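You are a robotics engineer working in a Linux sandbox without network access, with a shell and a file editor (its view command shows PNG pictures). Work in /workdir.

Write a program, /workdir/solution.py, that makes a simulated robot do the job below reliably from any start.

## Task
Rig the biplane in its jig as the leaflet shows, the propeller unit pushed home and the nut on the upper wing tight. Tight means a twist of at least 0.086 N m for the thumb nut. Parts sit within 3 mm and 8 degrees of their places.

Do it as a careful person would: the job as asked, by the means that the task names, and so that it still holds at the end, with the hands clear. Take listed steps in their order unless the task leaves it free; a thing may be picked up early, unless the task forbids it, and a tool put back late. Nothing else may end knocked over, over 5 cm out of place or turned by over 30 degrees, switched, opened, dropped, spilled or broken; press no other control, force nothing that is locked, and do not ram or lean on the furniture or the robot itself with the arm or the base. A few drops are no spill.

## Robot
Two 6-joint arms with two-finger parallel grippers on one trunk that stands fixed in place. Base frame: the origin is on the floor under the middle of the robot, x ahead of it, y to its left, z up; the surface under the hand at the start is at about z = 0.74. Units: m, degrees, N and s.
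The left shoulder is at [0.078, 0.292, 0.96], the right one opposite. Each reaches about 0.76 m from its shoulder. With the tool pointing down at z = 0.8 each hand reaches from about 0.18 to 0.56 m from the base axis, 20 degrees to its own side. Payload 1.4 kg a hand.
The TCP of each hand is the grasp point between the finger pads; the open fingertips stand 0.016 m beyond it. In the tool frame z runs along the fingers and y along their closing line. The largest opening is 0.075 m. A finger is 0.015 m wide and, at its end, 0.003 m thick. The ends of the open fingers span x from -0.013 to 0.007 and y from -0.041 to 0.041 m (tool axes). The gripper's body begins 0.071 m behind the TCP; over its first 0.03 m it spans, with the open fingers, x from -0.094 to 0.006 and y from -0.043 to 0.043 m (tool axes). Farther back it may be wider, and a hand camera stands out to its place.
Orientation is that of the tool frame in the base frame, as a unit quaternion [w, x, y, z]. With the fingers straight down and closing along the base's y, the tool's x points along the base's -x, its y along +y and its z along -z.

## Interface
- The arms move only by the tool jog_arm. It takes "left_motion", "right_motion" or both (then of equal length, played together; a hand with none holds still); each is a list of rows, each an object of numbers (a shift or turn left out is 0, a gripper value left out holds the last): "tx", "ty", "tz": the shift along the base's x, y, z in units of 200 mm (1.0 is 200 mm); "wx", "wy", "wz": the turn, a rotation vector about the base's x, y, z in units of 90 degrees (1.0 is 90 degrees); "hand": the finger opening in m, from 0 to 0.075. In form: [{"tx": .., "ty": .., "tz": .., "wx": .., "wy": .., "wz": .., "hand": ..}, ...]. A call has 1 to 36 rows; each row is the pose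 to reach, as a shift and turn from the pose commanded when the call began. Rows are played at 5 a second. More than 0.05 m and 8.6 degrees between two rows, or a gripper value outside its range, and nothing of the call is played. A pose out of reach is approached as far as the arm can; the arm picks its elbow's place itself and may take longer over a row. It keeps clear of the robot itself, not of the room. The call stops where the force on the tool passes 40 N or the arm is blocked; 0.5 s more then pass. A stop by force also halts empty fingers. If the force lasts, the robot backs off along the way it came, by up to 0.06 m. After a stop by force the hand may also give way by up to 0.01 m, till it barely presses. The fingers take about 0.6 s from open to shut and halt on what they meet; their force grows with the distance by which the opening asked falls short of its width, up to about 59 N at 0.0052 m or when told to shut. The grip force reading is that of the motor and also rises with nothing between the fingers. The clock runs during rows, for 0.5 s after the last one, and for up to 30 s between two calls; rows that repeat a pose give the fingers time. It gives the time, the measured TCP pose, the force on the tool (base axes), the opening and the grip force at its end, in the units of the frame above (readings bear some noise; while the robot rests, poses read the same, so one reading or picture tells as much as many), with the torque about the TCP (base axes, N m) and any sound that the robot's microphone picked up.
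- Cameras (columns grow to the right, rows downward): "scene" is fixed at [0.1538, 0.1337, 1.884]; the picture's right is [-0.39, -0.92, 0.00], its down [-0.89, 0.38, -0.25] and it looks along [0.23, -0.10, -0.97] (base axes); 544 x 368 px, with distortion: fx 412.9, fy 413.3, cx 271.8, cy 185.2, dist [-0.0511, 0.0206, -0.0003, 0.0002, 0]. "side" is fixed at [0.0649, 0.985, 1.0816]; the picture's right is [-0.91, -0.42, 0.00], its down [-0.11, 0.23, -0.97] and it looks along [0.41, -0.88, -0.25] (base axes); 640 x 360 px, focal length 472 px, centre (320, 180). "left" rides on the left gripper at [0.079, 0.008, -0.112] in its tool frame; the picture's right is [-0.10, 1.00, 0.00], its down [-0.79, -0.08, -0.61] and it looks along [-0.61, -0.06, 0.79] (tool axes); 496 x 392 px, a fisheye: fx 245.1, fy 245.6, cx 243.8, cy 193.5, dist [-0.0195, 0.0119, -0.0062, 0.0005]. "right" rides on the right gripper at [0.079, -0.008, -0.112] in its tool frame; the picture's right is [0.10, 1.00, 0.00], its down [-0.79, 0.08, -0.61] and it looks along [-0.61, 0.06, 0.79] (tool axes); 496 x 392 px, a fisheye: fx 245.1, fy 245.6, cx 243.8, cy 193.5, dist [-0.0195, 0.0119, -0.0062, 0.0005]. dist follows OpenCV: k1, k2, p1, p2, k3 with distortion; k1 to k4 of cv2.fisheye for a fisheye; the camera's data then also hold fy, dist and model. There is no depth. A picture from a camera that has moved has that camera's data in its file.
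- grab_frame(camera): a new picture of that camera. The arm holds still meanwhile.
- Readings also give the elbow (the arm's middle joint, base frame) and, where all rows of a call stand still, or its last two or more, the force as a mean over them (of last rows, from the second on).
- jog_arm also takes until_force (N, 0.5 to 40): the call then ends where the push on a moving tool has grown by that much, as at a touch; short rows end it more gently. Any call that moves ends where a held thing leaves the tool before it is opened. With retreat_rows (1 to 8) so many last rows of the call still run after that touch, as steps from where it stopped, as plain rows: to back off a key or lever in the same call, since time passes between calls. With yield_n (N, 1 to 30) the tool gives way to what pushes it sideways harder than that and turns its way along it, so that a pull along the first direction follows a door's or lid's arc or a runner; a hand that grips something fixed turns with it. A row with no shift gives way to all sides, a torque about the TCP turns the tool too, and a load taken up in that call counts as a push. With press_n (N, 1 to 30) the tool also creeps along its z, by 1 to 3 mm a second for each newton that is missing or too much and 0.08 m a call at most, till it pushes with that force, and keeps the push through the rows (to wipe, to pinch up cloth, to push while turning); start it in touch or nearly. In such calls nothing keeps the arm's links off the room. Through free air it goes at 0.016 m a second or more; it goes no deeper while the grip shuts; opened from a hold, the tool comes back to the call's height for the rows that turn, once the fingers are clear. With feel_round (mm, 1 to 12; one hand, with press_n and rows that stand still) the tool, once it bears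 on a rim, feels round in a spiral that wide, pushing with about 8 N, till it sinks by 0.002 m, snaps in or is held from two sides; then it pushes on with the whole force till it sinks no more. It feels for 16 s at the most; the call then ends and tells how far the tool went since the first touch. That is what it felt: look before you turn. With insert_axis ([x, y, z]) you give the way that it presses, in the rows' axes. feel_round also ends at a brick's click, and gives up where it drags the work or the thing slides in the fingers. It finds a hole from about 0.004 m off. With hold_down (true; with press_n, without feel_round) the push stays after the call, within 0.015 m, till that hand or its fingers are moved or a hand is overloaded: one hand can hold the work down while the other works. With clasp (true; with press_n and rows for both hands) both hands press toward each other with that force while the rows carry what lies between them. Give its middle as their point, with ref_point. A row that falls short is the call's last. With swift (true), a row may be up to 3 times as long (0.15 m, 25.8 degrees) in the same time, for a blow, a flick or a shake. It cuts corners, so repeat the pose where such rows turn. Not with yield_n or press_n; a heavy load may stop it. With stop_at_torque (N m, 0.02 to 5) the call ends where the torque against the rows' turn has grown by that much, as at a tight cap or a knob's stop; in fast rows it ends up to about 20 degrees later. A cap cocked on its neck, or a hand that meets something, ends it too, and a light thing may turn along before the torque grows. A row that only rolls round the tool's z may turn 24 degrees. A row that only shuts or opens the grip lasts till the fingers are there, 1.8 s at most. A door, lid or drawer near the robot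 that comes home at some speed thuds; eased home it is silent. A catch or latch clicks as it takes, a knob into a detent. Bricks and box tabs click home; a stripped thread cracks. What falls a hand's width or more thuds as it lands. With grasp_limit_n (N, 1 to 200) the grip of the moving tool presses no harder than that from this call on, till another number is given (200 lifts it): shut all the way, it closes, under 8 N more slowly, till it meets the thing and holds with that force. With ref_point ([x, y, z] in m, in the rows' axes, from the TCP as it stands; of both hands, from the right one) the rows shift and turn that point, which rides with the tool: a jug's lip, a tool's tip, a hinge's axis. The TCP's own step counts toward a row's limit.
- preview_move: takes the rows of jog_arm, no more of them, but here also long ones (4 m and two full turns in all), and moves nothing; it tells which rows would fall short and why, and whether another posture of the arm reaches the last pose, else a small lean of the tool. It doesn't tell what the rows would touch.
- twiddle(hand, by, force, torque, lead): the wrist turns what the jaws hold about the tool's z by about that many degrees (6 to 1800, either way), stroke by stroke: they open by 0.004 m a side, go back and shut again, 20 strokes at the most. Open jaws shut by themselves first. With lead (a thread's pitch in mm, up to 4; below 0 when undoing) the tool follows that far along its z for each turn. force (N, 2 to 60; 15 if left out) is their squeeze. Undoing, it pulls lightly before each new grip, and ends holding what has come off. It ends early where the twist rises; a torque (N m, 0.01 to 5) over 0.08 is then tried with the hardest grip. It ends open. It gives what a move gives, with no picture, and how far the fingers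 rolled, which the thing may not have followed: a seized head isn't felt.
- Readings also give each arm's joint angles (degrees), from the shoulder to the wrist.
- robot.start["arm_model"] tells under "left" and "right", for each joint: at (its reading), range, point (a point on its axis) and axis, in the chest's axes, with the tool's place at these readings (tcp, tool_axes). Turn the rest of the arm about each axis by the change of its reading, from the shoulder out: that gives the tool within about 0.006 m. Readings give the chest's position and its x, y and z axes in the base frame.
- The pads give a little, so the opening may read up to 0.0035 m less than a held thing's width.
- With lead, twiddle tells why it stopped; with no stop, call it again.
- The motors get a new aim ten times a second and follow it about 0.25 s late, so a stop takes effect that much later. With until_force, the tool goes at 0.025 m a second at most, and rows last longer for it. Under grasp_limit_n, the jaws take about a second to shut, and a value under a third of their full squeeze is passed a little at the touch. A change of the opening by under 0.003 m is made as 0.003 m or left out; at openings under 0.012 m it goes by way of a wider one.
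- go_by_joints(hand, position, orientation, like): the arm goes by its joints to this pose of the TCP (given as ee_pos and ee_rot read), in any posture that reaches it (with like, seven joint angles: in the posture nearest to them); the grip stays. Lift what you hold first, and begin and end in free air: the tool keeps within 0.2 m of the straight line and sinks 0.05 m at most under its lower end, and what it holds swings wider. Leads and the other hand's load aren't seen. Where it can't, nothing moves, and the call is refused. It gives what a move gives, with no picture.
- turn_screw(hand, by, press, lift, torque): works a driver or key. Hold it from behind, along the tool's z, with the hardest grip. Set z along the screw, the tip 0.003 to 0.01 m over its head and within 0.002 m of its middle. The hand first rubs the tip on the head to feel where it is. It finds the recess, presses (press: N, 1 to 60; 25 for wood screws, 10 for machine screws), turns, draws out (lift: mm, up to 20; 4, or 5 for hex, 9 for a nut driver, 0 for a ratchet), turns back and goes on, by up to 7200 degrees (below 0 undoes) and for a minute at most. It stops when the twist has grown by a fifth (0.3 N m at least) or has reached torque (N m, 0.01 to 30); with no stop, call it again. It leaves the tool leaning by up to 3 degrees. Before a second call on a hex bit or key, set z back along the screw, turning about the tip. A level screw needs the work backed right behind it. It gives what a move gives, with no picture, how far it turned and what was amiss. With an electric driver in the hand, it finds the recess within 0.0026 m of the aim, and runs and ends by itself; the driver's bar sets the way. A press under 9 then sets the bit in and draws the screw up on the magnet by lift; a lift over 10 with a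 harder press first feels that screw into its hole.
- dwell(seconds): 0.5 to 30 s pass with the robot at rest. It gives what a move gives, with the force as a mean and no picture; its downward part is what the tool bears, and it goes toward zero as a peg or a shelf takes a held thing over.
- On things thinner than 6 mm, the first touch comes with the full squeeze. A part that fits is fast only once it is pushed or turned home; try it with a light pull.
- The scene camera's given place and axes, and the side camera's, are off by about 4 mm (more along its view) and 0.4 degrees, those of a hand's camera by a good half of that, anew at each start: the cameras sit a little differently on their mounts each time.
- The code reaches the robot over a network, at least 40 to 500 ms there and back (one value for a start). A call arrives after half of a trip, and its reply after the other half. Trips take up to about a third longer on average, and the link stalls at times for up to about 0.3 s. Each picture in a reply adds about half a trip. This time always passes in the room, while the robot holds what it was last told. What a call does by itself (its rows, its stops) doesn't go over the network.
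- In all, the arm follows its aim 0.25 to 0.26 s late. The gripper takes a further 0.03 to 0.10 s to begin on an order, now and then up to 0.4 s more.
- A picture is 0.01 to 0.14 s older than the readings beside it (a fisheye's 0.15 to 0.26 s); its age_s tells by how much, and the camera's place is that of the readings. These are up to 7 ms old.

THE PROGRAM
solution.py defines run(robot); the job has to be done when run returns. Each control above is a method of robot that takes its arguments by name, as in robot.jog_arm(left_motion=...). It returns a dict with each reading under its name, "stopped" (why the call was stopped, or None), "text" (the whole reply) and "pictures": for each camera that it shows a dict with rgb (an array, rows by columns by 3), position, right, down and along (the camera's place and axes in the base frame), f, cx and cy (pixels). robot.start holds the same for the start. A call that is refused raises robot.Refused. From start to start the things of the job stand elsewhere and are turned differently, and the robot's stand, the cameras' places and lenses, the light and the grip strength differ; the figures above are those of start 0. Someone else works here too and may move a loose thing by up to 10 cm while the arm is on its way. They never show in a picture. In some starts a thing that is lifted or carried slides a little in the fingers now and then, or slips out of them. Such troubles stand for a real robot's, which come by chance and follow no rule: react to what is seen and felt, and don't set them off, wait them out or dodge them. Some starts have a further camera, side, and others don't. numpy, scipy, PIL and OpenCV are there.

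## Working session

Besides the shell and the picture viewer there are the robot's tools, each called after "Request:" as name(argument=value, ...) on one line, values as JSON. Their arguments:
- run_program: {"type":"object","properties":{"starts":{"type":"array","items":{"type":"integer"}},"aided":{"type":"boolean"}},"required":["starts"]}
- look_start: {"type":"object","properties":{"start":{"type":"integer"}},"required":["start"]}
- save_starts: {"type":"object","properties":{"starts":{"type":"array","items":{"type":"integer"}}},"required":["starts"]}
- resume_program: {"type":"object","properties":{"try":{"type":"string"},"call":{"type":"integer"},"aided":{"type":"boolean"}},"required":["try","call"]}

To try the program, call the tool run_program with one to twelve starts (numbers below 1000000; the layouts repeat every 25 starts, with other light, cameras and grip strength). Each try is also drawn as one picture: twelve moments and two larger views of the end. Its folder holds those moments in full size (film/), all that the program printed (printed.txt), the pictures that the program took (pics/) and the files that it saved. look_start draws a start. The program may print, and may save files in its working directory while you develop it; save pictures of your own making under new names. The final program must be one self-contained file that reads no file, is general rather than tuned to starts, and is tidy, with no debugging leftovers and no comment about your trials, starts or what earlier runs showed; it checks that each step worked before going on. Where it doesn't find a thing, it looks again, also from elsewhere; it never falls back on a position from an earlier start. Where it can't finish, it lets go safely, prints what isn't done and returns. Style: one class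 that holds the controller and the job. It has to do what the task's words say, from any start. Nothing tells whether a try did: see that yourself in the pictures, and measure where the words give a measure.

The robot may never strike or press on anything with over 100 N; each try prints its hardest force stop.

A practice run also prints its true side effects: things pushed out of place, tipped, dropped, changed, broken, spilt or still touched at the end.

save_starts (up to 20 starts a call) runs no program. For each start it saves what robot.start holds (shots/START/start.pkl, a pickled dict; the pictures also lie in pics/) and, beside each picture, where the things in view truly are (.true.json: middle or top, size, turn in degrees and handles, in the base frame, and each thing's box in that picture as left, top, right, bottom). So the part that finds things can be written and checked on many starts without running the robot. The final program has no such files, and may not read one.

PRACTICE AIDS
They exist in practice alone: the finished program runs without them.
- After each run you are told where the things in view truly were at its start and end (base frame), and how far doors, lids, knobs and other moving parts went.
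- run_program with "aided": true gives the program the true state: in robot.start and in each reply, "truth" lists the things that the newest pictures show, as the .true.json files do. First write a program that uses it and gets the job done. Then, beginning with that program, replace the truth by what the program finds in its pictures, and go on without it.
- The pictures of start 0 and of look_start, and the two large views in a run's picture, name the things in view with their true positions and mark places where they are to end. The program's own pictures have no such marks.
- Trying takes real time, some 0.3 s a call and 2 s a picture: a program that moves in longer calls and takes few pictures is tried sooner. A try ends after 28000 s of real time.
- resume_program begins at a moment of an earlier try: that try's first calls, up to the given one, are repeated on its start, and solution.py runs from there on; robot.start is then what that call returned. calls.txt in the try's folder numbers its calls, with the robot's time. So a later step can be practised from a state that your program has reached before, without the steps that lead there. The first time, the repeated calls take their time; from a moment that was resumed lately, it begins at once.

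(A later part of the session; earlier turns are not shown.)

```bash
cd /workdir; ls; wc -l src/*.py
```

```text
build.py
fit.json
lib
pics
runs
shots
solution.py
src
start0
tools
v
   193 src/a_geometry.py
   271 src/b_models.py
   251 src/c_vision.py
    92 src/d_kit.py
   422 src/e_sense.py
   231 src/f_move.py
   633 src/g_hold.py
    81 src/g_nut.py
   283 src/h_job.py
   182 src/z_dev.py
  2639 total
```

```bash
cd /workdir; cat src/g_hold.py | sed -n 1,420p
```

```text
    # ---- fine moves

    def slide(self, hand, goal, pace=0.3):
        """Takes the tool to a pose in a straight line."""
        start = self.where(hand + " tool")
        way = difference(goal, start)
        shares = np.linspace(0, 1, int(norm(way[:3]) / 0.01) + 2)[1:]
        path = self.reach(hand, shifted(np.tile(start, (len(shares), 1, 1)), shares[:, None] * way))
        return self.glide(hand, np.clip(path, JOINT_LOW, JOINT_HIGH), pace)

    def nudge(self, hand, step):
        """Moves joints a little, each by a short pulse beyond its friction, and learns how strong that has to be."""
        arm, ways = self.arms[hand], np.sign(step)
        before, side = arm.q, ((ways > 0).astype(int), np.arange(6))
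        self.send(hand, [before + ways * arm.pulses[side] + step / PULSE_GAIN, before + step + arm.bias])
        moved = (arm.q - before) * ways
        change = 0.4 * (np.abs(step) - moved) / PULSE_GAIN + 0.15 * DEG * (moved < 0.04 * DEG)
        arm.pulses[side] = np.clip(arm.pulses[side] + np.abs(ways) * change, 0.5 * PULSE, 1.7 * PULSE)
        self.learn_creep(hand, (arm.q - before) * (step == 0))

    def correct(self, hand, goal, weights, tolerance, joints=range(6)):
        """Nudges the joints that promise most, unless the tool is at a pose already.  The weights rate a motion about the origin."""
        arm, frames = self.arms[hand], self.frames(hand)
        miss = weights @ lever(-frames[6, :3, 3]) @ difference(goal, frames[6])
        if norm(miss) < tolerance:
            return True
        slopes, choices = weights @ screws(frames), []
        sizes = (slopes**2).sum(0)
        for used in np.array(list(itertools.product(*((0, 1) if j in joints else (0,) for j in range(6))))[1:]):
            part = slopes * used
            step = np.linalg.solve(part.T @ part + np.diag(0.03 * sizes + 1e-7), part.T @ miss)
            choices.append((norm(miss - slopes @ step)**2 + sizes @ (used * SCATTER**2 + 0.03 * step**2), step))
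        step = min(choices, key=lambda choice: choice[0])[1]
        if np.abs(step).max() > 0.9 * DEG or step[1]:
            self.glide(hand, [arm.q + step], 0.3)
        else:
            self.nudge(hand, step)
        return False

    def settle(self, hand, goal, tolerance):
        """Takes the tool to a pose in a straight line and corrects what is left."""
        self.slide(hand, goal)
        weights = np.diag([1, 1, 1, 0.03, 0.03, 0.03]) @ lever(goal[:3, 3])
        return any(self.correct(hand, goal, weights, tolerance) for _ in range(5))

    # ---- choosing grips

    def grips(self, name, u):
        """Ways to hold a part, made from numbers between -1 and 1: the tool's poses in the part's frame, and what speaks against them."""
        sites = PARTS[name].sites
        centre, spread, yaw, count, width, slant, cost, roll = (np.array(column, float)[pick(u[:, 0], len(sites))] for column in zip(*sites))
        centre, depth, tilt = (centre + u[:, 1:4] * spread) * MM, 4.5 + 8.5 * u[:, 4], u[:, 5] * slant
        aligned = turned(Z, (yaw + 360 * pick(u[:, 6], count) / count) * DEG) @ turned(X, roll * DEG) @ turned(Y, np.pi * (1 + u[:, 7]))
        turn, axis = turned(Y, tilt * DEG) @ aligned, aligned[:, :3, 1]
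        tool = pose(centre) @ turn @ pose(np.c_[2 - 0.15 * depth + 3 * u[:, 8], 0 * depth, -depth] * MM)
        tip = depth + np.abs((turn[:, :3, 2] * axis).sum(1)) * width / 2
        cost = cost + 0.5 * (u[:, 1:4]**2 * (spread > 0)).sum(1) + (tilt / 9)**2 + (np.maximum(tip - 7, 0) / 4)**2 + 0.5 * u[:, 8]**2
        return Bag(tool=tool, centre=centre, axis=axis, width=width * MM, cost=np.where(tip < 13.5, cost, np.inf))

    def graspable(self, name, grips):
        """Which grips touch their part with the pads alone, with the jaws shut on it or open, and don't reach far over a sheet."""
        drawn = apply(grips.tool @ pose(-0.027 * Z), self.pieces[0].shape.skin * (X + Z))
        good = (grips.width > 5 * MM) | ~touches(self.shapes[name], drawn, 0).any(1)
        for piece in self.pieces:
            margin = 0.3 * piece.shape.spacing
            for extra in (margin + 0.8 * MM, 0.009)[:1 + abs(piece.jaw)] if piece.link == 6 else ():
                places = grips.tool[good] @ pose(np.multiply.outer(piece.jaw * (grips.width[good] / 2 + extra), Y))
                good[good] = ~touches(self.shapes[name], apply(places, piece.shape.skin), margin).any(1)
        return good

    def may_do(self, tools, widths, hands, terrain):
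        """A quick test of poses of the tool: which are in reach of their hands and keep the gripper's corners off the terrain."""
        good = tools[:, 2, 2] < 0.3
        for piece in (piece for piece in self.pieces if piece.link == 6):
            corners = piece.shape.corners + np.multiply.outer(piece.jaw * (widths[good, None] / 2 + 0.008), Y)
            points = corners @ tools[good, :3, :3].swapaxes(1, 2) + tools[good, None, :3, 3]
            good[good] = (points[..., 2] > height_at(terrain, points) - 0.5 * MM).all(1)
        for h, hand in enumerate(HANDS):
            k = good & (hands == h)
            good[k] = joint_room(self.reach(hand, tools[k])) > 0
        return good

    def rate(self, hand, tools, widths, end):
        """What speaks against having the tool at these poses at one end of a carry; 100 or more where it can't be done."""
        q, backed, risen = (self.reach(hand, t) for t in (tools, tools @ pose(-0.03 * Z), pose(end.rise) @ tools))
        room = np.minimum(leeway(q), leeway(risen))
        cost = end.care * (np.clip(9 - room / DEG, 0, 9) / 3)**2 + 1.5 * (1 + tools[:, 2, 2]) + 3
        free = np.minimum(room, joint_room(backed)) > 0
        free[free] = self.fits(hand, q[free], end.terrain, -6 * MM, widths[free], False)
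        cost += 10 * ~free
        for extra in (0, 0.016):
            widths = np.minimum(widths + extra, OPEN)
            free[free] = self.fits(hand, q[free], end.terrain, 1 * MM, widths[free], False, 0.5 * MM)
        for before in (backed, risen)[:1 + (end.rise[2] < 0.01)]:
            free[free] = self.fits(hand, before[free], end.terrain, 3 * MM, widths[free], False)
        cost += 100 * ~free
        for margin, floor in ((3 * MM, 1.7 * MM), (6 * MM, 3 * MM)):
            free[free] = self.fits(hand, q[free], end.terrain, margin, widths[free], False, floor)
            cost -= 1.5 * free
        return cost

    def carries(self, name, hints=(), **ends):
        """Searches hands and grips that suit the start of a carry, its end or both, at any of their poses.  Gives all found, the best first.

        Hints are the numbers of carries that are known to suit the end."""
        shape, (axis, count, flips) = self.shapes[name], PARTS[name].symmetry
        pairs, idle = max([len(side.places) for side in ends.values()] + [1]), np.array([load in (None, name) for load in self.held()])
        u, found = self.rng.uniform(-1, 1, (25000, 19)), None
        if len(hints):
            u[:1500] = np.where(np.isin(np.arange(19), (10, 11, 12, 13, 14, 15)), u[:1500], self.rng.choice(hints, 1500))
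        for spread in (0.3, 0.2, 0.15, 0.1, 0.06, 0):
            c = self.grips(name, u)
            c.u, c.hand, c.pair, c.twin = u, pick(u[:, 9], 2), pick(u[:, 10], pairs), turned(axis, 2 * np.pi * pick(u[:, 11], count) / count)
            if flips:
                flipped = turned(X, np.pi * pick(u[:, 12], 2) * (abs(self.where(name)[2, 2]) < 0.9))
                c.twin = pose(shape.middle) @ c.twin @ flipped @ pose(-shape.middle)
            c.start, c.end = np.tile(self.where(name), (len(u), 1, 1)), self.target(name) @ c.twin
            c = subset(c, np.isfinite(c.cost) & idle[c.hand])
            for key, side in ends.items():
                places = side.places[c.pair % len(side.places)] @ (c.twin if key == "end" else np.eye(4))
                tilt = c.u[:, 16:19] if key == "end" else c.u[:, 13:16]
                askew = shifted(places @ pose(c.centre), np.c_[0 * tilt, tilt**3 * side.slack * DEG]) @ pose(-c.centre)
                if key == "end":
                    askew[:, 2, 3] += apply(places, shape.corners)[..., 2].min(1) - apply(askew, shape.corners)[..., 2].min(1)
                vars(c)[key], c.cost = askew, c.cost + 3 * (tilt**6).sum(1) * (side.slack > 0)
                c = subset(c, self.may_do(askew @ c.tool, c.width, c.hand, side.terrain))
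            c = subset(c, slice(3000 if found is None and len(ends) < 2 else 1000))
            c = subset(c, self.graspable(name, c))
            for (h, hand), (key, side) in itertools.product(enumerate(HANDS), ends.items()):
                k = c.hand == h
                c.cost[k] += self.rate(hand, vars(c)[key][k] @ c.tool[k], c.width[k], side)
            found = c if found is None else joined(c, found)
            found = subset(found, np.argsort(found.cost))
            if (found.cost < 2).sum() > 15 * np.sqrt(pairs):
                break
            u = self.rng.uniform(-1, 1, (6000 if (found.cost < 100).any() else 50000, 19))
            if len(found.cost):
                elite = found.u[np.argsort(found.cost + self.rng.uniform(0, 20 * spread, len(found.cost)))[:80]]
                mutants = np.clip(self.rng.choice(elite, 5000) + spread * self.rng.normal(size=(5000, 19)) * self.rng.random((5000, 1)) * 1.5, -1, 1)
                u[:5000] = np.where(self.rng.random(mutants.shape) < 0.05 + 0.5 * (np.arange(19) == 10), u[:5000], mutants)
        return subset(found, found.cost < 100)

    def varied(self, grips, count):
        """Some of the better grips of each hand, unlike each other."""
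        cells = np.c_[grips.hand, grips.tool[:, :3, 2] / 0.2, grips.tool[:, :3, 0], grips.tool[:, :3, 3] / 0.008]
        grips = subset(grips, np.unique(np.rint(cells), axis=0, return_index=True)[1])
        order = np.argsort(grips.cost + self.rng.uniform(0, 3, len(grips.cost)))
        return subset(grips, np.concatenate([order[grips.hand[order] == h][:count] for h in (0, 1)]))

    def passes(self, givers, takers):
        """What speaks against passing a part from each of some grips to each of some others, mostly how near the grippers come."""
        def skins(grips):
            return np.concatenate([apply(grips.tool @ pose(np.multiply.outer(piece.jaw * (grips.width / 2 + extra), Y)), piece.shape.skin[::2])
                                   for piece in self.pieces if piece.link == 6 for extra in (0, 0.008)[:1 + abs(piece.jaw)]], 1)

        facing = -givers.tool[:, :3, 2] @ takers.tool[:, :3, 2].T
        gaps, others = 0.02 * ((givers.hand[:, None] != takers.hand) & (-0.3 < facing) & (facing < 0.72)), skins(takers)
        for row, points in zip(gaps, skins(givers)):
            tree = cKDTree(points)
            for some in (slice(None, None, 12), slice(None)):
                k = row > 0.008
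                row[k] = np.minimum(tree.query(others[k, some], distance_upper_bound=0.02)[0], 0.02).min(1)
        return np.where(gaps > 0.008, PASS + ((0.02 - gaps) / 0.006)**2 + 5 * np.maximum(facing - 0.4, 0), np.inf)

    def meeting(self, carry):
        """A posture in which one hand can offer its part to the other for some grip, if there is one."""
        n, terrain, taker = 12000, self.terrain(), HANDS[carry.hand]
        giver, turns = OTHER[taker], Rotation.from_quat(self.rng.normal(size=(n, 4))).as_rotvec()
        places = self.where("jig") @ pose(self.rng.uniform((-0.11, -0.24, 0.1), (0.06, 0.24, 0.26), (n, 3)), turns)
        q = [self.reach(hand, tools @ pose(-back * Z))
             for hand, tools in ((giver, self.tool_for(giver, places)), (taker, places @ carry.tool)) for back in (0, 0.03)]
        room = np.min([leeway(postures) for postures in q], 0)
        costs = (np.maximum(20 - room / DEG, 0) / 4)**2 + 10 * places[:, 2, 3] + 20 * height_at(terrain, places[:, :3, 3], 0.03)
        k = np.flatnonzero(room > 6 * DEG)
        k = k[np.argsort(costs[k])][:80]
        k = k[self.fits(giver, q[0][k], terrain, 0.02) & self.fits(giver, q[1][k], terrain, 0.02) & self.fits(taker, q[3][k], terrain, 0.02)]
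        return next((q[0][i] for i in k[:8] if self.apart(taker, q[3][[i]], 0.012, q[0][i], min(carry.width + 0.016, OPEN))[0]), None)

    def relay(self, name, start, end):
        """Plans to pass a part from hand to hand, once or twice, till the grip suits its seat.  Gives the next step, if any."""
        lasts, middles = self.varied(self.carries(name, end=end), 50), self.varied(self.carries(name), 200)
        middles.cost += (self.passes(middles, lasts) + lasts.cost).min(1, initial=np.inf)
        onward, giver = joined(lasts, middles), self.holder(name)
        if not giver:
            firsts = self.varied(self.carries(name, start=start), 60)
            totals = firsts.cost + (self.passes(firsts, onward) + onward.cost).min(1, initial=np.inf)
            return [Bag(**vars(subset(firsts, i)), total=totals[i], goal="hand") for i in np.argsort(totals)[:1] if totals[i] < 100]
        held = Bag(hand=np.array([HANDS.index(giver)]), width=np.array([self.arms[giver].width]), tool=self.tool_for(giver, pose())[None])
        totals = self.passes(held, onward)[0] + onward.cost
        for i in np.argsort(totals)[:min((totals < 100).sum(), 60)]:
            carry = Bag(**vars(subset(onward, i)), total=totals[i], goal="seat" if i < len(lasts.cost) else "hand")
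            carry.meeting = self.meeting(carry)
            if carry.meeting is not None:
                return [carry]
        return []

    def stopovers(self, name, terrain):
        """Places where a part can wait for another grip: upright or, if it isn't upright now, also on its sides."""
        part = PARTS[name]
        sides = [up for up in part.ups if np.dot(up, part.ups[0]) < 0.5 and self.where(name)[2, :3] @ part.ups[0] < 0.5]
        return np.concatenate([self.spots(name, terrain, up)[:60 // (1 + len(sides))] for up in part.ups[:1] + sides])

    def spots(self, name, terrain, up):
        """Free places on the bench or the rack where a part can lie with some side up."""
        n, shape, standing = 4000, self.shapes[name], upright(up)
        points = apply(standing, shape.skin)
        feet = points[points[:, 2] < points[:, 2].min() + 1.5 * MM]
        spots = self.rng.uniform((-0.14, -0.45, 0), (0.2, 0.3, 0), (n, 3)) - points[:, 2].min() * Z
        places = self.where("jig") @ pose(spots, self.rng.uniform(-np.pi, np.pi, (n, 1)) * Z)
        soles, level = apply(places, feet), self.where("bench")[2, 3]
        around = np.stack([height_at(terrain, soles + 0.007 * step) for step in (X, -X, Y, -Y)], -1) - level
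        on_bench = apply(inverse(self.where("bench")), soles)[..., 0].min(1) > self.shapes["bench"].corners[:, 0].min() + 0.014
        good = on_bench & (np.ptp(around, axis=2).max(1) < 1.5 * MM) & (around.min((1, 2)) > -2 * MM) & (around.max((1, 2)) < 6.5 * MM)
        places, lift = places[good], around[good].max((1, 2))
        places[:, 2, 3] += lift
        body = apply(places, points)
        clear = (np.maximum(body[..., 2] - 2 * MM, (level + lift + 1.5 * MM)[:, None]) > height_at(terrain, body, 0.014)).all(1)
        places = (places[clear] @ standing)[:60]
        if PARTS[name].holder == "rack":
            spots = self.rng.uniform((0, -8, 14.8), (170, 8, 14.8), (200, 3)) * MM
            racked = self.where("rack") @ pose(spots, self.rng.normal(size=(200, 1)) * 5 * DEG * Z)
            body = apply(racked, shape.skin)
            places = np.concatenate([racked[(height_at(terrain, body, 0.01) < body[..., 2] + 1.5 * MM).all(1)][:30], places[:10]])
        return places

    def seat_of(self, name):
        on = SEATS[name].on
        return (self.where(on) if on in self.fitted + ["jig"] or name in self.fitted else self.seat_of(on)) @ pose(SEATS[name].at)

    def target(self, name):
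        """Where a hand is to take a part: to its seat or just short of it."""
        return self.seat_of(name) @ pose(-SEATS[name].short * SEATS[name].way)

    def in_the_way(self, name, of):
        """Whether a part lies where another is to go."""
        points, there = apply(self.where(name), self.shapes[name].skin), apply(self.seat_of(of), self.shapes[of].skin)
        gaps, nearest = cKDTree(there[:, :2]).query(points[:, :2])
        return ((gaps < 0.03) & (points[:, 2] > there[nearest, 2] - 0.022)).any()

    def plan(self, name, early=False):
        """Chooses a carry that takes a part to its seat or else to a spot or a hand from where that can be done.

        Early, it reckons with the parts that are to be fitted before this one."""
        part, seat, goal = PARTS[name], SEATS[name], self.target(name)
        first = [other for other in list(PARTS)[:list(PARTS).index(name)] if other not in self.fitted and early]
        seated = [(self.shapes[other], self.seat_of(other)) for other in first]
        now, later = self.terrain(name), self.terrain(name, *first, extra=seated)

        def end(places, terrain, slack=part.slack, rise=0.025 * Z, care=0.4):
            return Bag(places=places.reshape(-1, 4, 4), terrain=terrain, slack=slack, rise=rise, care=care)

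        last = end(goal, later, seat.slack, -goal[:3, :3] @ seat.way * (seat.depth + 0.012), 1)
        hints, choices = () if part.holder else self.carries(name, end=last).u[:300], []
        if not self.holder(name) and not any(self.in_the_way(name, other) for other in first):
            direct = self.carries(name, hints, start=end(self.where(name), later), end=last)
            choices += [Bag(**vars(subset(direct, 0)), total=direct.cost[0], goal="seat")] if len(direct.cost) else []
        if choices and choices[0].total < 6:
            return choices[0]
        if part.holder:
            for good_enough in (9, 11, 100):
                choices += self.relay(name, end(self.where(name), now), last)
                if any(choice.total < good_enough for choice in choices):
                    break
        elif not self.holder(name) and len(spots := self.stopovers(name, self.terrain(name, extra=seated))):
            onward = 40 + 3 * norm(rotvec(spots @ inverse(goal)))
            ups = self.carries(name, hints, start=end(spots, later), end=last)
            np.minimum.at(onward, ups.pair, ups.cost)
            for good in (np.flatnonzero(onward < onward.min() + 4), np.arange(len(spots))):
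                downs = self.carries(name, start=end(self.where(name), now), end=end(spots[good], now))
                if len(downs.cost):
                    totals = 0.6 * downs.cost + onward[good[downs.pair]] + 2
                    choices.append(Bag(**vars(subset(downs, totals.argmin())), total=totals.min(), goal="spot"))
                    break
        return min(choices, key=lambda choice: choice.total, default=None)

    # ---- holding

    def take(self, name, carry):
        """Grips a part and lifts it, or takes it from the other hand.  Gives whether it is in the hand."""
        hand, giver, way_out = HANDS[carry.hand], self.holder(name), self.way_out(name)
        arm, grip, opening = self.arms[hand], inverse(self.where(name)) @ carry.start @ carry.tool, min(carry.width + 0.016, OPEN)
        if not self.clear(giver or hand) or giver and not self.travel(giver, carry.meeting):
            return False
        if giver:
            self.look(giver)
        if not self.travel(hand, self.reach(hand, self.where(name) @ grip @ pose(-0.03 * Z)), opening):
            return False
        for back, tolerance in ((0.016, 2 * MM), (0, 1.2 * MM)):
            seen, goal = self.sees(self.look(hand), name) or giver, self.where(name) @ grip @ pose(-back * Z)
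            if not seen or not self.settle(hand, goal, tolerance) and norm(difference(goal, self.where(hand + " tool"))[:3]) > 3 * tolerance:
                self.withdraw(hand)
                return False
        self.look(hand)
        if giver:
            self.arms[giver].load = None
        self.send(hand, [arm.command] * 7, 0, grasp_limit_n=SQUEEZE)
        if not max(carry.width - 0.006, 0.0003) < arm.width < carry.width + 0.004:
            if giver:
                self.arms[giver].load = name
            self.withdraw(hand, opening)
            self.loosen(name, six(3, 5))
            return False
        tool = self.where(hand + " tool")
        held = inverse(tool) @ self.where(name)
        centre, askew = apply(held, carry.centre), np.cross(held[:3, :3] @ carry.axis, carry.tool[:3, :3].T @ carry.axis)
        end = inverse(self.where("jig") if carry.goal == "spot" else self.target(name)) @ carry.end @ inverse(carry.twin)
        arm.load, arm.grip = name, Bag(width=arm.width, open=opening, end=end, tries=TRIES * (carry.goal == "seat"))
        self.put(name, tool @ pose(centre * (X + Z), askew) @ pose(-centre) @ held @ inverse(carry.twin), six(1, 2), hand + " tool")
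        if giver:
            self.withdraw(giver, self.arms[giver].grip.open)
            self.look(giver)
        else:
            for shift in way_out:
                self.lift(hand, shift)
        self.look(hand)
        return True

    def withdraw(self, hand, opening=None, aside=0 * X):
        """Opens the jaws, if asked to, and draws the hand back along its fingers, with a shift aside."""
        if opening:
            self.send(hand, [self.arms[hand].q + self.arms[hand].bias] * 3, opening)
        self.slide(hand, pose(aside) @ self.where(hand + " tool") @ pose(-0.03 * Z))

    def tool_for(self, hand, place):
        """The pose of the tool that has the part which it holds at a pose."""
        return place @ inverse(self.where(self.arms[hand].load)) @ self.where(hand + " tool")

    def let_go(self, hand, sigmas):
        """Opens the jaws and draws back from the part, which may settle by so much, and away from any blades."""
        arm = self.arms[hand]
        name, arm.load = arm.load, None
        self.put(name, self.where(name), sigmas)
        self.withdraw(hand, arm.grip.open, self.where(name)[:3, 0] * 0.012 * (name == "propeller"))

    def put_down(self, hand):
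        """Stands the part in a hand on the spot that was planned for it.  Gives whether it could get there."""
        name, place = self.arms[hand].load, self.where("jig") @ self.arms[hand].grip.end
        if not self.allows(hand, place) or not self.travel(hand, self.reach(hand, pose(0.025 * Z) @ self.tool_for(hand, place))):
            return False
        self.look(hand)
        self.settle(hand, self.tool_for(hand, pose(0.5 * MM * Z) @ place), 1.5 * MM)
        self.let_go(hand, six(2, 2 + PARTS[name].slack / 3))
        self.look(hand)
        self.unsure.add(name)
        return True

    def allows(self, hand, places, margin=0):
        """Whether a hand, as it now holds its part, can bring it to one pose or to each of many and let go there."""
        arm, tools = self.arms[hand], self.tool_for(hand, places).reshape(-1, 4, 4)
        good = joint_room(self.reach(hand, pose(0.02 * Z) @ tools)) > 0
        good[good] = self.fits(hand, self.reach(hand, tools[good]), self.terrain(), margin - 1 * MM, arm.width + 0.008, False, margin - 1 * MM)
        return good

    def set_aside(self, hand):
        """Lays the part in a hand on a free spot, as nearly level as its grip allows."""
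        n, name = 3000, self.arms[hand].load
        shape, terrain = self.shapes[name], self.terrain()
        self.clear(hand)
        for up in sorted(PARTS[name].ups, key=lambda up: -self.where(name)[2, :3] @ up):
            spots = self.spots(name, terrain, up)
            if not len(spots):
                continue
            spots, tilts = self.rng.choice(spots, n), unit(self.rng.normal(size=(n, 3)) * (X + Y)) * np.linspace(0, 1.15, n)[:, None]**2
            places = shifted(spots @ pose(shape.middle), np.c_[0 * tilts, tilts]) @ pose(-shape.middle)
            places[:, 2, 3] += apply(spots, shape.corners)[..., 2].min(1) - apply(places, shape.corners)[..., 2].min(1)
            for place in places[self.allows(hand, places, 2.5 * MM)][:4]:
                self.arms[hand].grip.end = inverse(self.where("jig")) @ place
                if self.put_down(hand):
                    return
        raise RuntimeError(f"there is no room to put the {name} down")

    # ---- pushing

    def levers(self, hand, point, way):
        """How far a point that rides with a hand goes some way with each joint."""
        return way @ (lever(point) @ screws(self.frames(hand)))[:3]

    def relax(self, hand):
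        self.send(hand, [self.arms[hand].q + self.arms[hand].bias])

    def swing(self, hand, point, drop, force):
        """Lowers a point by the shoulder alone till it has sunk so far or is met with a force."""
        arm = self.arms[hand]
        start, levers, lead = arm.q, self.levers(hand, point, -Z), arm.band[1]
        while levers @ (arm.q - start) < drop and start[1] + lead - arm.q[1] < arm.band[1] + 0.8 * DEG + force * levers[1] / STIFFNESS[1]:
            if not self.send(hand, [start + arm.bias + np.eye(6)[1] * (lead + step * DEG) for step in (0.1, 0.2, 0.3, 0.3)]):
                break
            lead += 0.3 * DEG
            log("  swing lead %.2f" % (lead / DEG), (arm.q - start) / DEG, "sunk %.2f" % (levers @ (arm.q - start) / MM))

    def push(self, hand, point, force, shake=0):
        """Pushes at a point with a force, while the turret and the wrist tremble if asked to, and keeps pushing."""
        arm, levers = self.arms[hand], self.levers(hand, point, unit(force))
        goal = arm.q + arm.bias + norm(force) * levers / STIFFNESS + np.eye(6)[1] * arm.band * -unit(force)[2]
        beats = np.sign(np.sin(np.outer(np.arange(24) + 0.5, [np.pi, 0, 0, np.pi / 2, np.pi, np.pi / 3])))
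        trembles = shake * beats * PULSE * np.minimum(np.linspace(0.8, 2.5, 24), 1.3)[:, None]
        self.send(hand, list(np.linspace(arm.command, goal, 5)[1:]) + list(goal + trembles)[:24 * (shake > 0)] + [goal])

    def stops(self, name):
        """Poses of shut fingers, in the frame of what bears a seat, that keep the plane from tipping under a push there:
        just over a side that would rise or just under an edge that would sink."""
        n, seat = 40000, SEATS[name]
        pivot, patches = seat.seesaw[0], self.rng.choice(seat.seesaw[1:].reshape(-1, 2, 3), n)
        spots, outward = self.rng.uniform(patches.min(1), patches.max(1)), unit((seat.at - pivot) * (X + Y))
        ratios = (seat.at - pivot) @ outward / ((pivot - spots) @ outward)
        under, (headings, rolls), share = ratios < 0, self.rng.uniform(-np.pi, np.pi, (2, n)), self.rng.random(n)
        leans = np.where(under, 60 + 22 * share, 78 * np.sqrt(share)) * DEG
        rolls = np.where(under, 0.15 * rolls + 0.85 * np.sign(rolls) * np.pi / 2, rolls)
        tools = turned(Z, headings) @ turned(Y, np.pi - leans) @ turned(Z, rolls)
        tips = apply(tools, FINGERTIP)
        tools[:, :3, 3] = spots - np.where(under[:, None], tips.mean(1), tips[np.arange(n), tips[..., 2].argmin(1)]) + 1.3 * MM * Z
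        backs = apply(tools[under], FINGER_BACKS)
        covered = touches(self.shapes[seat.on], backs * (X + Y) + 1 * MM * Z, 0)
        tools[under, 2, 3] -= np.where(covered, backs[..., 2], -1).max(1) + 1.6 * MM
        away = np.where(under[:, None], -unit(tools[:, :3, 2] * (X + Y)), Z)
        return Bag(tool=tools, spot=spots, ratio=np.abs(ratios), away=away, room=np.where(under, 0.019, 0.003))

    def guard(self, hand, name):
        """Keeps the plane from tipping when a part is pushed in, with the hand's camera on the seat.  Gives the shift that ends this."""
```

```bash
cd /workdir; cat src/g_hold.py | sed -n 420,640p
```

```text
        """Keeps the plane from tipping when a part is pushed in, with the hand's camera on the seat.  Gives the shift that ends this."""
        stops, on, other, terrain = self.stops(name), SEATS[name].on, OTHER[hand], self.terrain()

        def tools(k, lifts):
            return self.where(on) @ pose(lifts[k, None] * stops.away[k]) @ stops.tool[k]

        q, near, far = (self.reach(hand, tools(slice(None), lifts)) for lifts in (0 * stops.room, stops.room, stops.room + 0.012))
        k = np.flatnonzero(np.minimum(joint_room(q), joint_room(far)) > 5 * DEG)
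        k = k[self.fits(hand, near[k], terrain, 5 * MM, 0, floor=2 * MM)]
        candidates = k[self.fits(hand, q[k], self.terrain(*PLANE), 5 * MM, 0)]
        for gap in (0.018, 0.012, 0.007):
            k = candidates
            for postures, other_q in ((q, None), (far, None), (q, self.reach(other, self.aim(other, 0)))):
                k = k[self.apart(hand, postures[k], gap, other_q, 0)]
            if len(k) > 8:
                break
        twists = screws(self.frames(hand, q[k]))
        levers = twists[:, 2] + np.cross(twists[:, 3:].swapaxes(1, 2), apply(self.where(on), stops.spot[k])[:, None])[..., 2]
        gives = stops.ratio[k] * (1.3 * MM + 2.5 * stops.ratio[k] * (levers**2 / STIFFNESS).sum(1))
        firm = np.argsort(gives * self.rng.uniform(1, 2.5, len(k)))[:40]
        costs = self.doubts_from(hand, q[k[firm]], self.mouth(name), [name], on) + 0.15 * gives[firm]
        log("guard", len(k), gap, np.sort(costs)[:3] / MM, gives[firm][np.argsort(costs)][:3] / MM)
        best = next((i for i in k[firm][np.argsort(costs)][:4] if self.travel(hand, far[i], 0)), None)
        if best is None:
            return None
        for lifts, tolerance in ((stops.room + 0.005, 2.5 * MM), (0 * stops.room, 1.2 * MM)):
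            self.look(hand)
            self.settle(hand, tools(best, lifts), tolerance)
        log("guarding at", stops.spot[best] / MM, "way", stops.tool[best, :3, 2], mmdeg(difference(self.where(hand + " tool"), tools(best, lifts))))
        return self.where(on)[:3, :3] @ stops.away[best] * (stops.room[best] + 0.012)

    def press(self, name, spot, force):
        """Pushes a part home at a spot of it, with the tips or the back of shut fingers.  Gives whether they could get there."""
        n, terrain, way = 9000, self.terrain(), SEATS[name].way
        faces, leans = self.rng.integers(len(FINGER_FACES), size=n), np.c_[self.rng.uniform(-1, 1, (n, 2)), np.zeros(n)]
        touches, limits = np.array([upright(normal) @ pose(np.multiply(place, -MM)) for place, normal, _ in FINGER_FACES]), np.array([face[2] for face in FINGER_FACES])
        tools = (pose(spot) @ inverse(upright(way)) @ pose(turn=leans * limits[faces, None] * DEG)
                 @ turned(Z, self.rng.uniform(-np.pi, np.pi, n)) @ touches[faces])
        for hand in (hand for hand in self.nearer(self.middle(name)) if not self.arms[hand].load):
            q, near, far = (self.reach(hand, self.where(name) @ pose(-back * way) @ tools) for back in (0, 0.007, 0.018))
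            k = np.flatnonzero(np.minimum(joint_room(q), joint_room(far)) > 6 * DEG)
            k = k[self.fits(hand, near[k], terrain, 2 * MM, 0) & self.fits(hand, far[k], terrain, 7 * MM, 0)]
            k = k[np.argsort(norm(leans[k]) + 1.5 * (faces[k] > 0))][:4]
            best = next((i for i in k if self.clear(hand) and self.travel(hand, far[i], 0)), None)
            if best is None:
                continue
            log("press", hand, faces[best], leans[best], q[best] / DEG)
            for back in (0.012, 0.003):
                self.look(hand)
                self.settle(hand, self.where(name) @ pose(-back * way) @ tools[best], 0.4 * MM + 0.15 * back)
            self.slide(hand, self.seat_of(name) @ pose(1 * MM * way) @ tools[best])
            point, heading = apply(self.where(name), spot), self.seat_of(name)[:3, :3] @ unit(way - 0.1 * Z)
            self.push(hand, point, min(force, 0.03 / (self.levers(hand, point, heading)**2 / STIFFNESS).sum()) * heading)
            self.relax(hand)
            self.slide(hand, self.seat_of(name) @ pose(-0.018 * way) @ tools[best])
            self.put(name, self.seat_of(name), six(1.5, 2))
            return True
        return False

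    def lift(self, hand, shift=0.025 * Z):
        self.slide(hand, pose(shift) @ self.where(hand + " tool"))

    def way_out(self, name):
        """The shifts that get a part clear: out of its seat if it is in there, else upward.
        A fuselage that has ridden up goes back over its seat first, or its wheels would lift the wing."""
        seat, axes = SEATS[name], self.seat_of(name)[:3, :3]
        aside = self.gaps(name).mean(0) + self.height(name) * seat.way
        if norm(aside) > (16 if name == "fuselage" else 6) * MM or abs(self.height(name)) > seat.depth + 1 * MM:
            return [0.025 * Z]
        return [1.5 * MM * Z - axes @ aside] * int(name == "fuselage" and norm(aside) > 2 * MM) + [-axes @ seat.way * (seat.depth - self.height(name) + 0.012)]

    # ---- fitting

    def aim(self, hand, lift):
        """The pose of the tool that has the part which it holds so far before its seat, as that was while at rest."""
        arm = self.arms[hand]
        return self.tool_for(hand, self.where("jig") @ arm.grip.seat @ pose(-lift * SEATS[arm.load].way) @ arm.grip.end)

    def note_seat(self, hand):
        self.arms[hand].grip.seat = inverse(self.where("jig")) @ self.seat_of(self.arms[hand].load)

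    def mouth(self, name):
        seat = SEATS[name]
        return apply(self.seat_of(name), seat.keys.mean(0) - seat.depth * seat.way)

    def gaps(self, name):
        """How far each of a part's key points is from its place, in the seat's axes."""
        return apply(inverse(self.seat_of(name)) @ self.where(name), SEATS[name].keys) - SEATS[name].keys

    def height(self, name):
        return -self.gaps(name).mean(0) @ SEATS[name].way

    def is_within(self, name, height, aside=2 * MM):
        """Whether a part is in line with its seat and at most so far short of it."""
        gaps, way = self.gaps(name), SEATS[name].way
        return norm(np.cross(gaps, way)).max() < aside and -2 * MM < self.height(name) < height

    def is_home(self, name, slack=1 * MM):
        """Whether a part is as far in its seat as it goes when let go, give or take a slack."""
        seat, tilt = SEATS[name], norm(self.seat_of(name)[:3, 2] - self.where(name)[:3, 2])
        if name == "nut":
            return norm(self.gaps(name)[0, :2]) < 1 * MM + slack and self.height(name) < seat.rest + slack and tilt < 12 * DEG
        if name == "propeller":
            return self.is_within(name, seat.gate, 2 * MM + slack) and tilt < 12 * DEG
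        return self.is_within(name, seat.rest + slack) and (-self.gaps(name) @ seat.way).max() < seat.rest + 1.4 * slack and tilt < 6.5 * DEG

    def is_level(self, slack=1 * MM):
        """Whether the plane rests in its jig."""
        return all(self.is_home(name, slack) for name in itertools.takewhile(self.fitted.__contains__, PLANE))

    def look_twice(self, hand):
        return [self.look(hand), self.look(OTHER[hand])]

    def entry(self, hand):
        """How the tool moves about the origin when the part in it goes one unit toward its seat by the fewest joints."""
        name, twists = self.arms[hand].load, screws(self.frames(hand))
        way, moves = self.seat_of(name)[:3, :3] @ SEATS[name].way, lever(self.mouth(name)) @ twists
        if SEATS[name].way[2]:
            return twists[:, 1] / (way @ moves[:3, 1])
        return twists[:, [0, 3]] @ np.linalg.solve(moves[:2, [0, 3]], way[:2])

    def line_up(self, hand, tolerance):
        """Nudges a part, under both cameras, to where its entry leads into its seat's mouth."""
        name = self.arms[hand].load
        seat = SEATS[name]
        for attempt in range(24):
            shots = self.look_twice(hand)
            if not self.is_level() or self.belie(shots, name) or self.belie(shots, seat.on) or self.doubt(name, seat.on) > 3 * MM:
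                self.show(name, "ABORT level %d belied %d %d" % (self.is_level(), self.belie(shots, name), self.belie(shots, seat.on)))
                return False
            self.note_seat(hand)
            way, keys = self.seat_of(name)[:3, :3] @ seat.way, apply(self.where(name), seat.keys)
            moves, entry, tool = np.array([lever(key)[:3] for key in keys]), self.entry(hand), self.where(hand + " tool")
            aside = np.vstack((np.eye(3) - np.outer(way, way)) @ moves) / np.sqrt(len(keys))
            weights = np.vstack([aside, 0.012 * np.eye(6)[3:]]) @ (np.eye(6) - np.outer(entry, way @ moves.mean(0)))
            goal, hover = self.aim(hand, seat.depth), self.height(name) - seat.depth
            self.show(name, "miss %.2f" % (norm(weights @ lever(-tool[:3, 3]) @ difference(goal, tool)) / MM))
            askew = norm(difference(goal, tool)[3:]) > (2.2 + attempt / 6) * DEG
            if seat.way[2] and 7.5 * MM < hover < 17 * MM and not askew:
                before = self.arms[hand].q
                self.swing(hand, self.mouth(name), hover - 6.5 * MM, 0)
                self.relax(hand)
                self.learn_creep(hand, (self.arms[hand].q - before) * np.eye(6)[2])
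            elif askew or not 1 * MM < hover < 7.5 * MM:
                self.slide(hand, shifted(goal, lever(goal[:3, 3]) @ entry * -MM * (10 if seat.way[2] and hover > 5 * MM else 4.5)))
            elif self.correct(hand, goal, weights, tolerance * (1 + attempt / 12), (0, 2, 3, 4, 5)):
                return True
        return False

    def watch(self, hand, name):
        """Brings a hand's camera to where it sees a part meet its seat."""
        return any(self.view(hand, self.mouth(name), [name], reference=SEATS[name].on, distances=(far, far + 0.1)) for far in (0.12, 0.22, 0.32))

    def edge_on(self, hand, height):
        """Nudges the part in a hand along its entry till it is only so far short of its seat."""
        name = self.arms[hand].load
        weights = np.diag([1, 1, 0, 0, 0, 0]) @ lever(self.mouth(name))
        for _ in range(int((self.height(name) - height) / (1.5 * MM)) + 2):
            if self.height(name) > height:
                self.correct(hand, self.aim(hand, max(self.height(name) - 2 * MM, height - 0.5 * MM)), weights, 0, (0, 3))
                self.show(name, "edging")

    def work_in(self, hand, force):
        """Shakes the part in a hand while pushing it toward its seat."""
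        name = self.arms[hand].load
        self.push(hand, apply(self.where(name), SEATS[name].keys.mean(0)), force * self.seat_of(name)[:3, :3] @ SEATS[name].way, 1)
        self.relax(hand)
        self.look_twice(hand)
        self.show(name, "shaken")

    def move_in(self, hand, goal):
        self.slide(hand, goal)
        self.look_twice(hand)
        self.show(self.arms[hand].load, "lowered")

    def ease(self, hand, slack):
        """Lets the plane come back if the part in a hand has tipped it by more than a slack.  Gives whether it is level."""
        if not self.is_level(slack):
            self.move_in(hand, self.aim(hand, max(self.height(self.arms[hand].load), 0)))
        return self.is_level(slack)

    def insert(self, hand):
        """Takes the part in a hand into its seat.  Gives whether it is in far enough to be let go."""
        name = self.arms[hand].load
        seat = SEATS[name]
        inside = seat.depth - 2 * MM
        for attempt in range(6):
            if attempt:
                self.slide(hand, self.aim(hand, seat.depth + 0.007))
            if not self.line_up(hand, seat.play):
                continue
            if seat.way[2]:
                self.swing(hand, self.mouth(name), self.height(name) - inside + 0.5 * MM, 1)
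            else:
                self.edge_on(hand, inside - 1.5 * MM)
            self.relax(hand)
            self.look_twice(hand)
            self.show(name, "swung")
            if seat.way[2] and not self.is_within(name, inside):
                self.work_in(hand, 1.5)
            if self.is_within(name, inside):
                break
        else:
            return False
        self.checkpoint("entered " + name)
        for force in (0, 2, 0, 3, 0, 3, 0) if seat.way[2] else (0, 0):
            if self.is_within(name, seat.rest) or not self.ease(hand, 3.5 * MM):
                break
            if force:
                self.work_in(hand, force)
            elif self.is_level():
                self.move_in(hand, self.aim(hand, seat.short - 0.7 * MM))
        self.ease(hand, 1 * MM)
        return self.is_within(name, seat.gate, 3 * MM)
```

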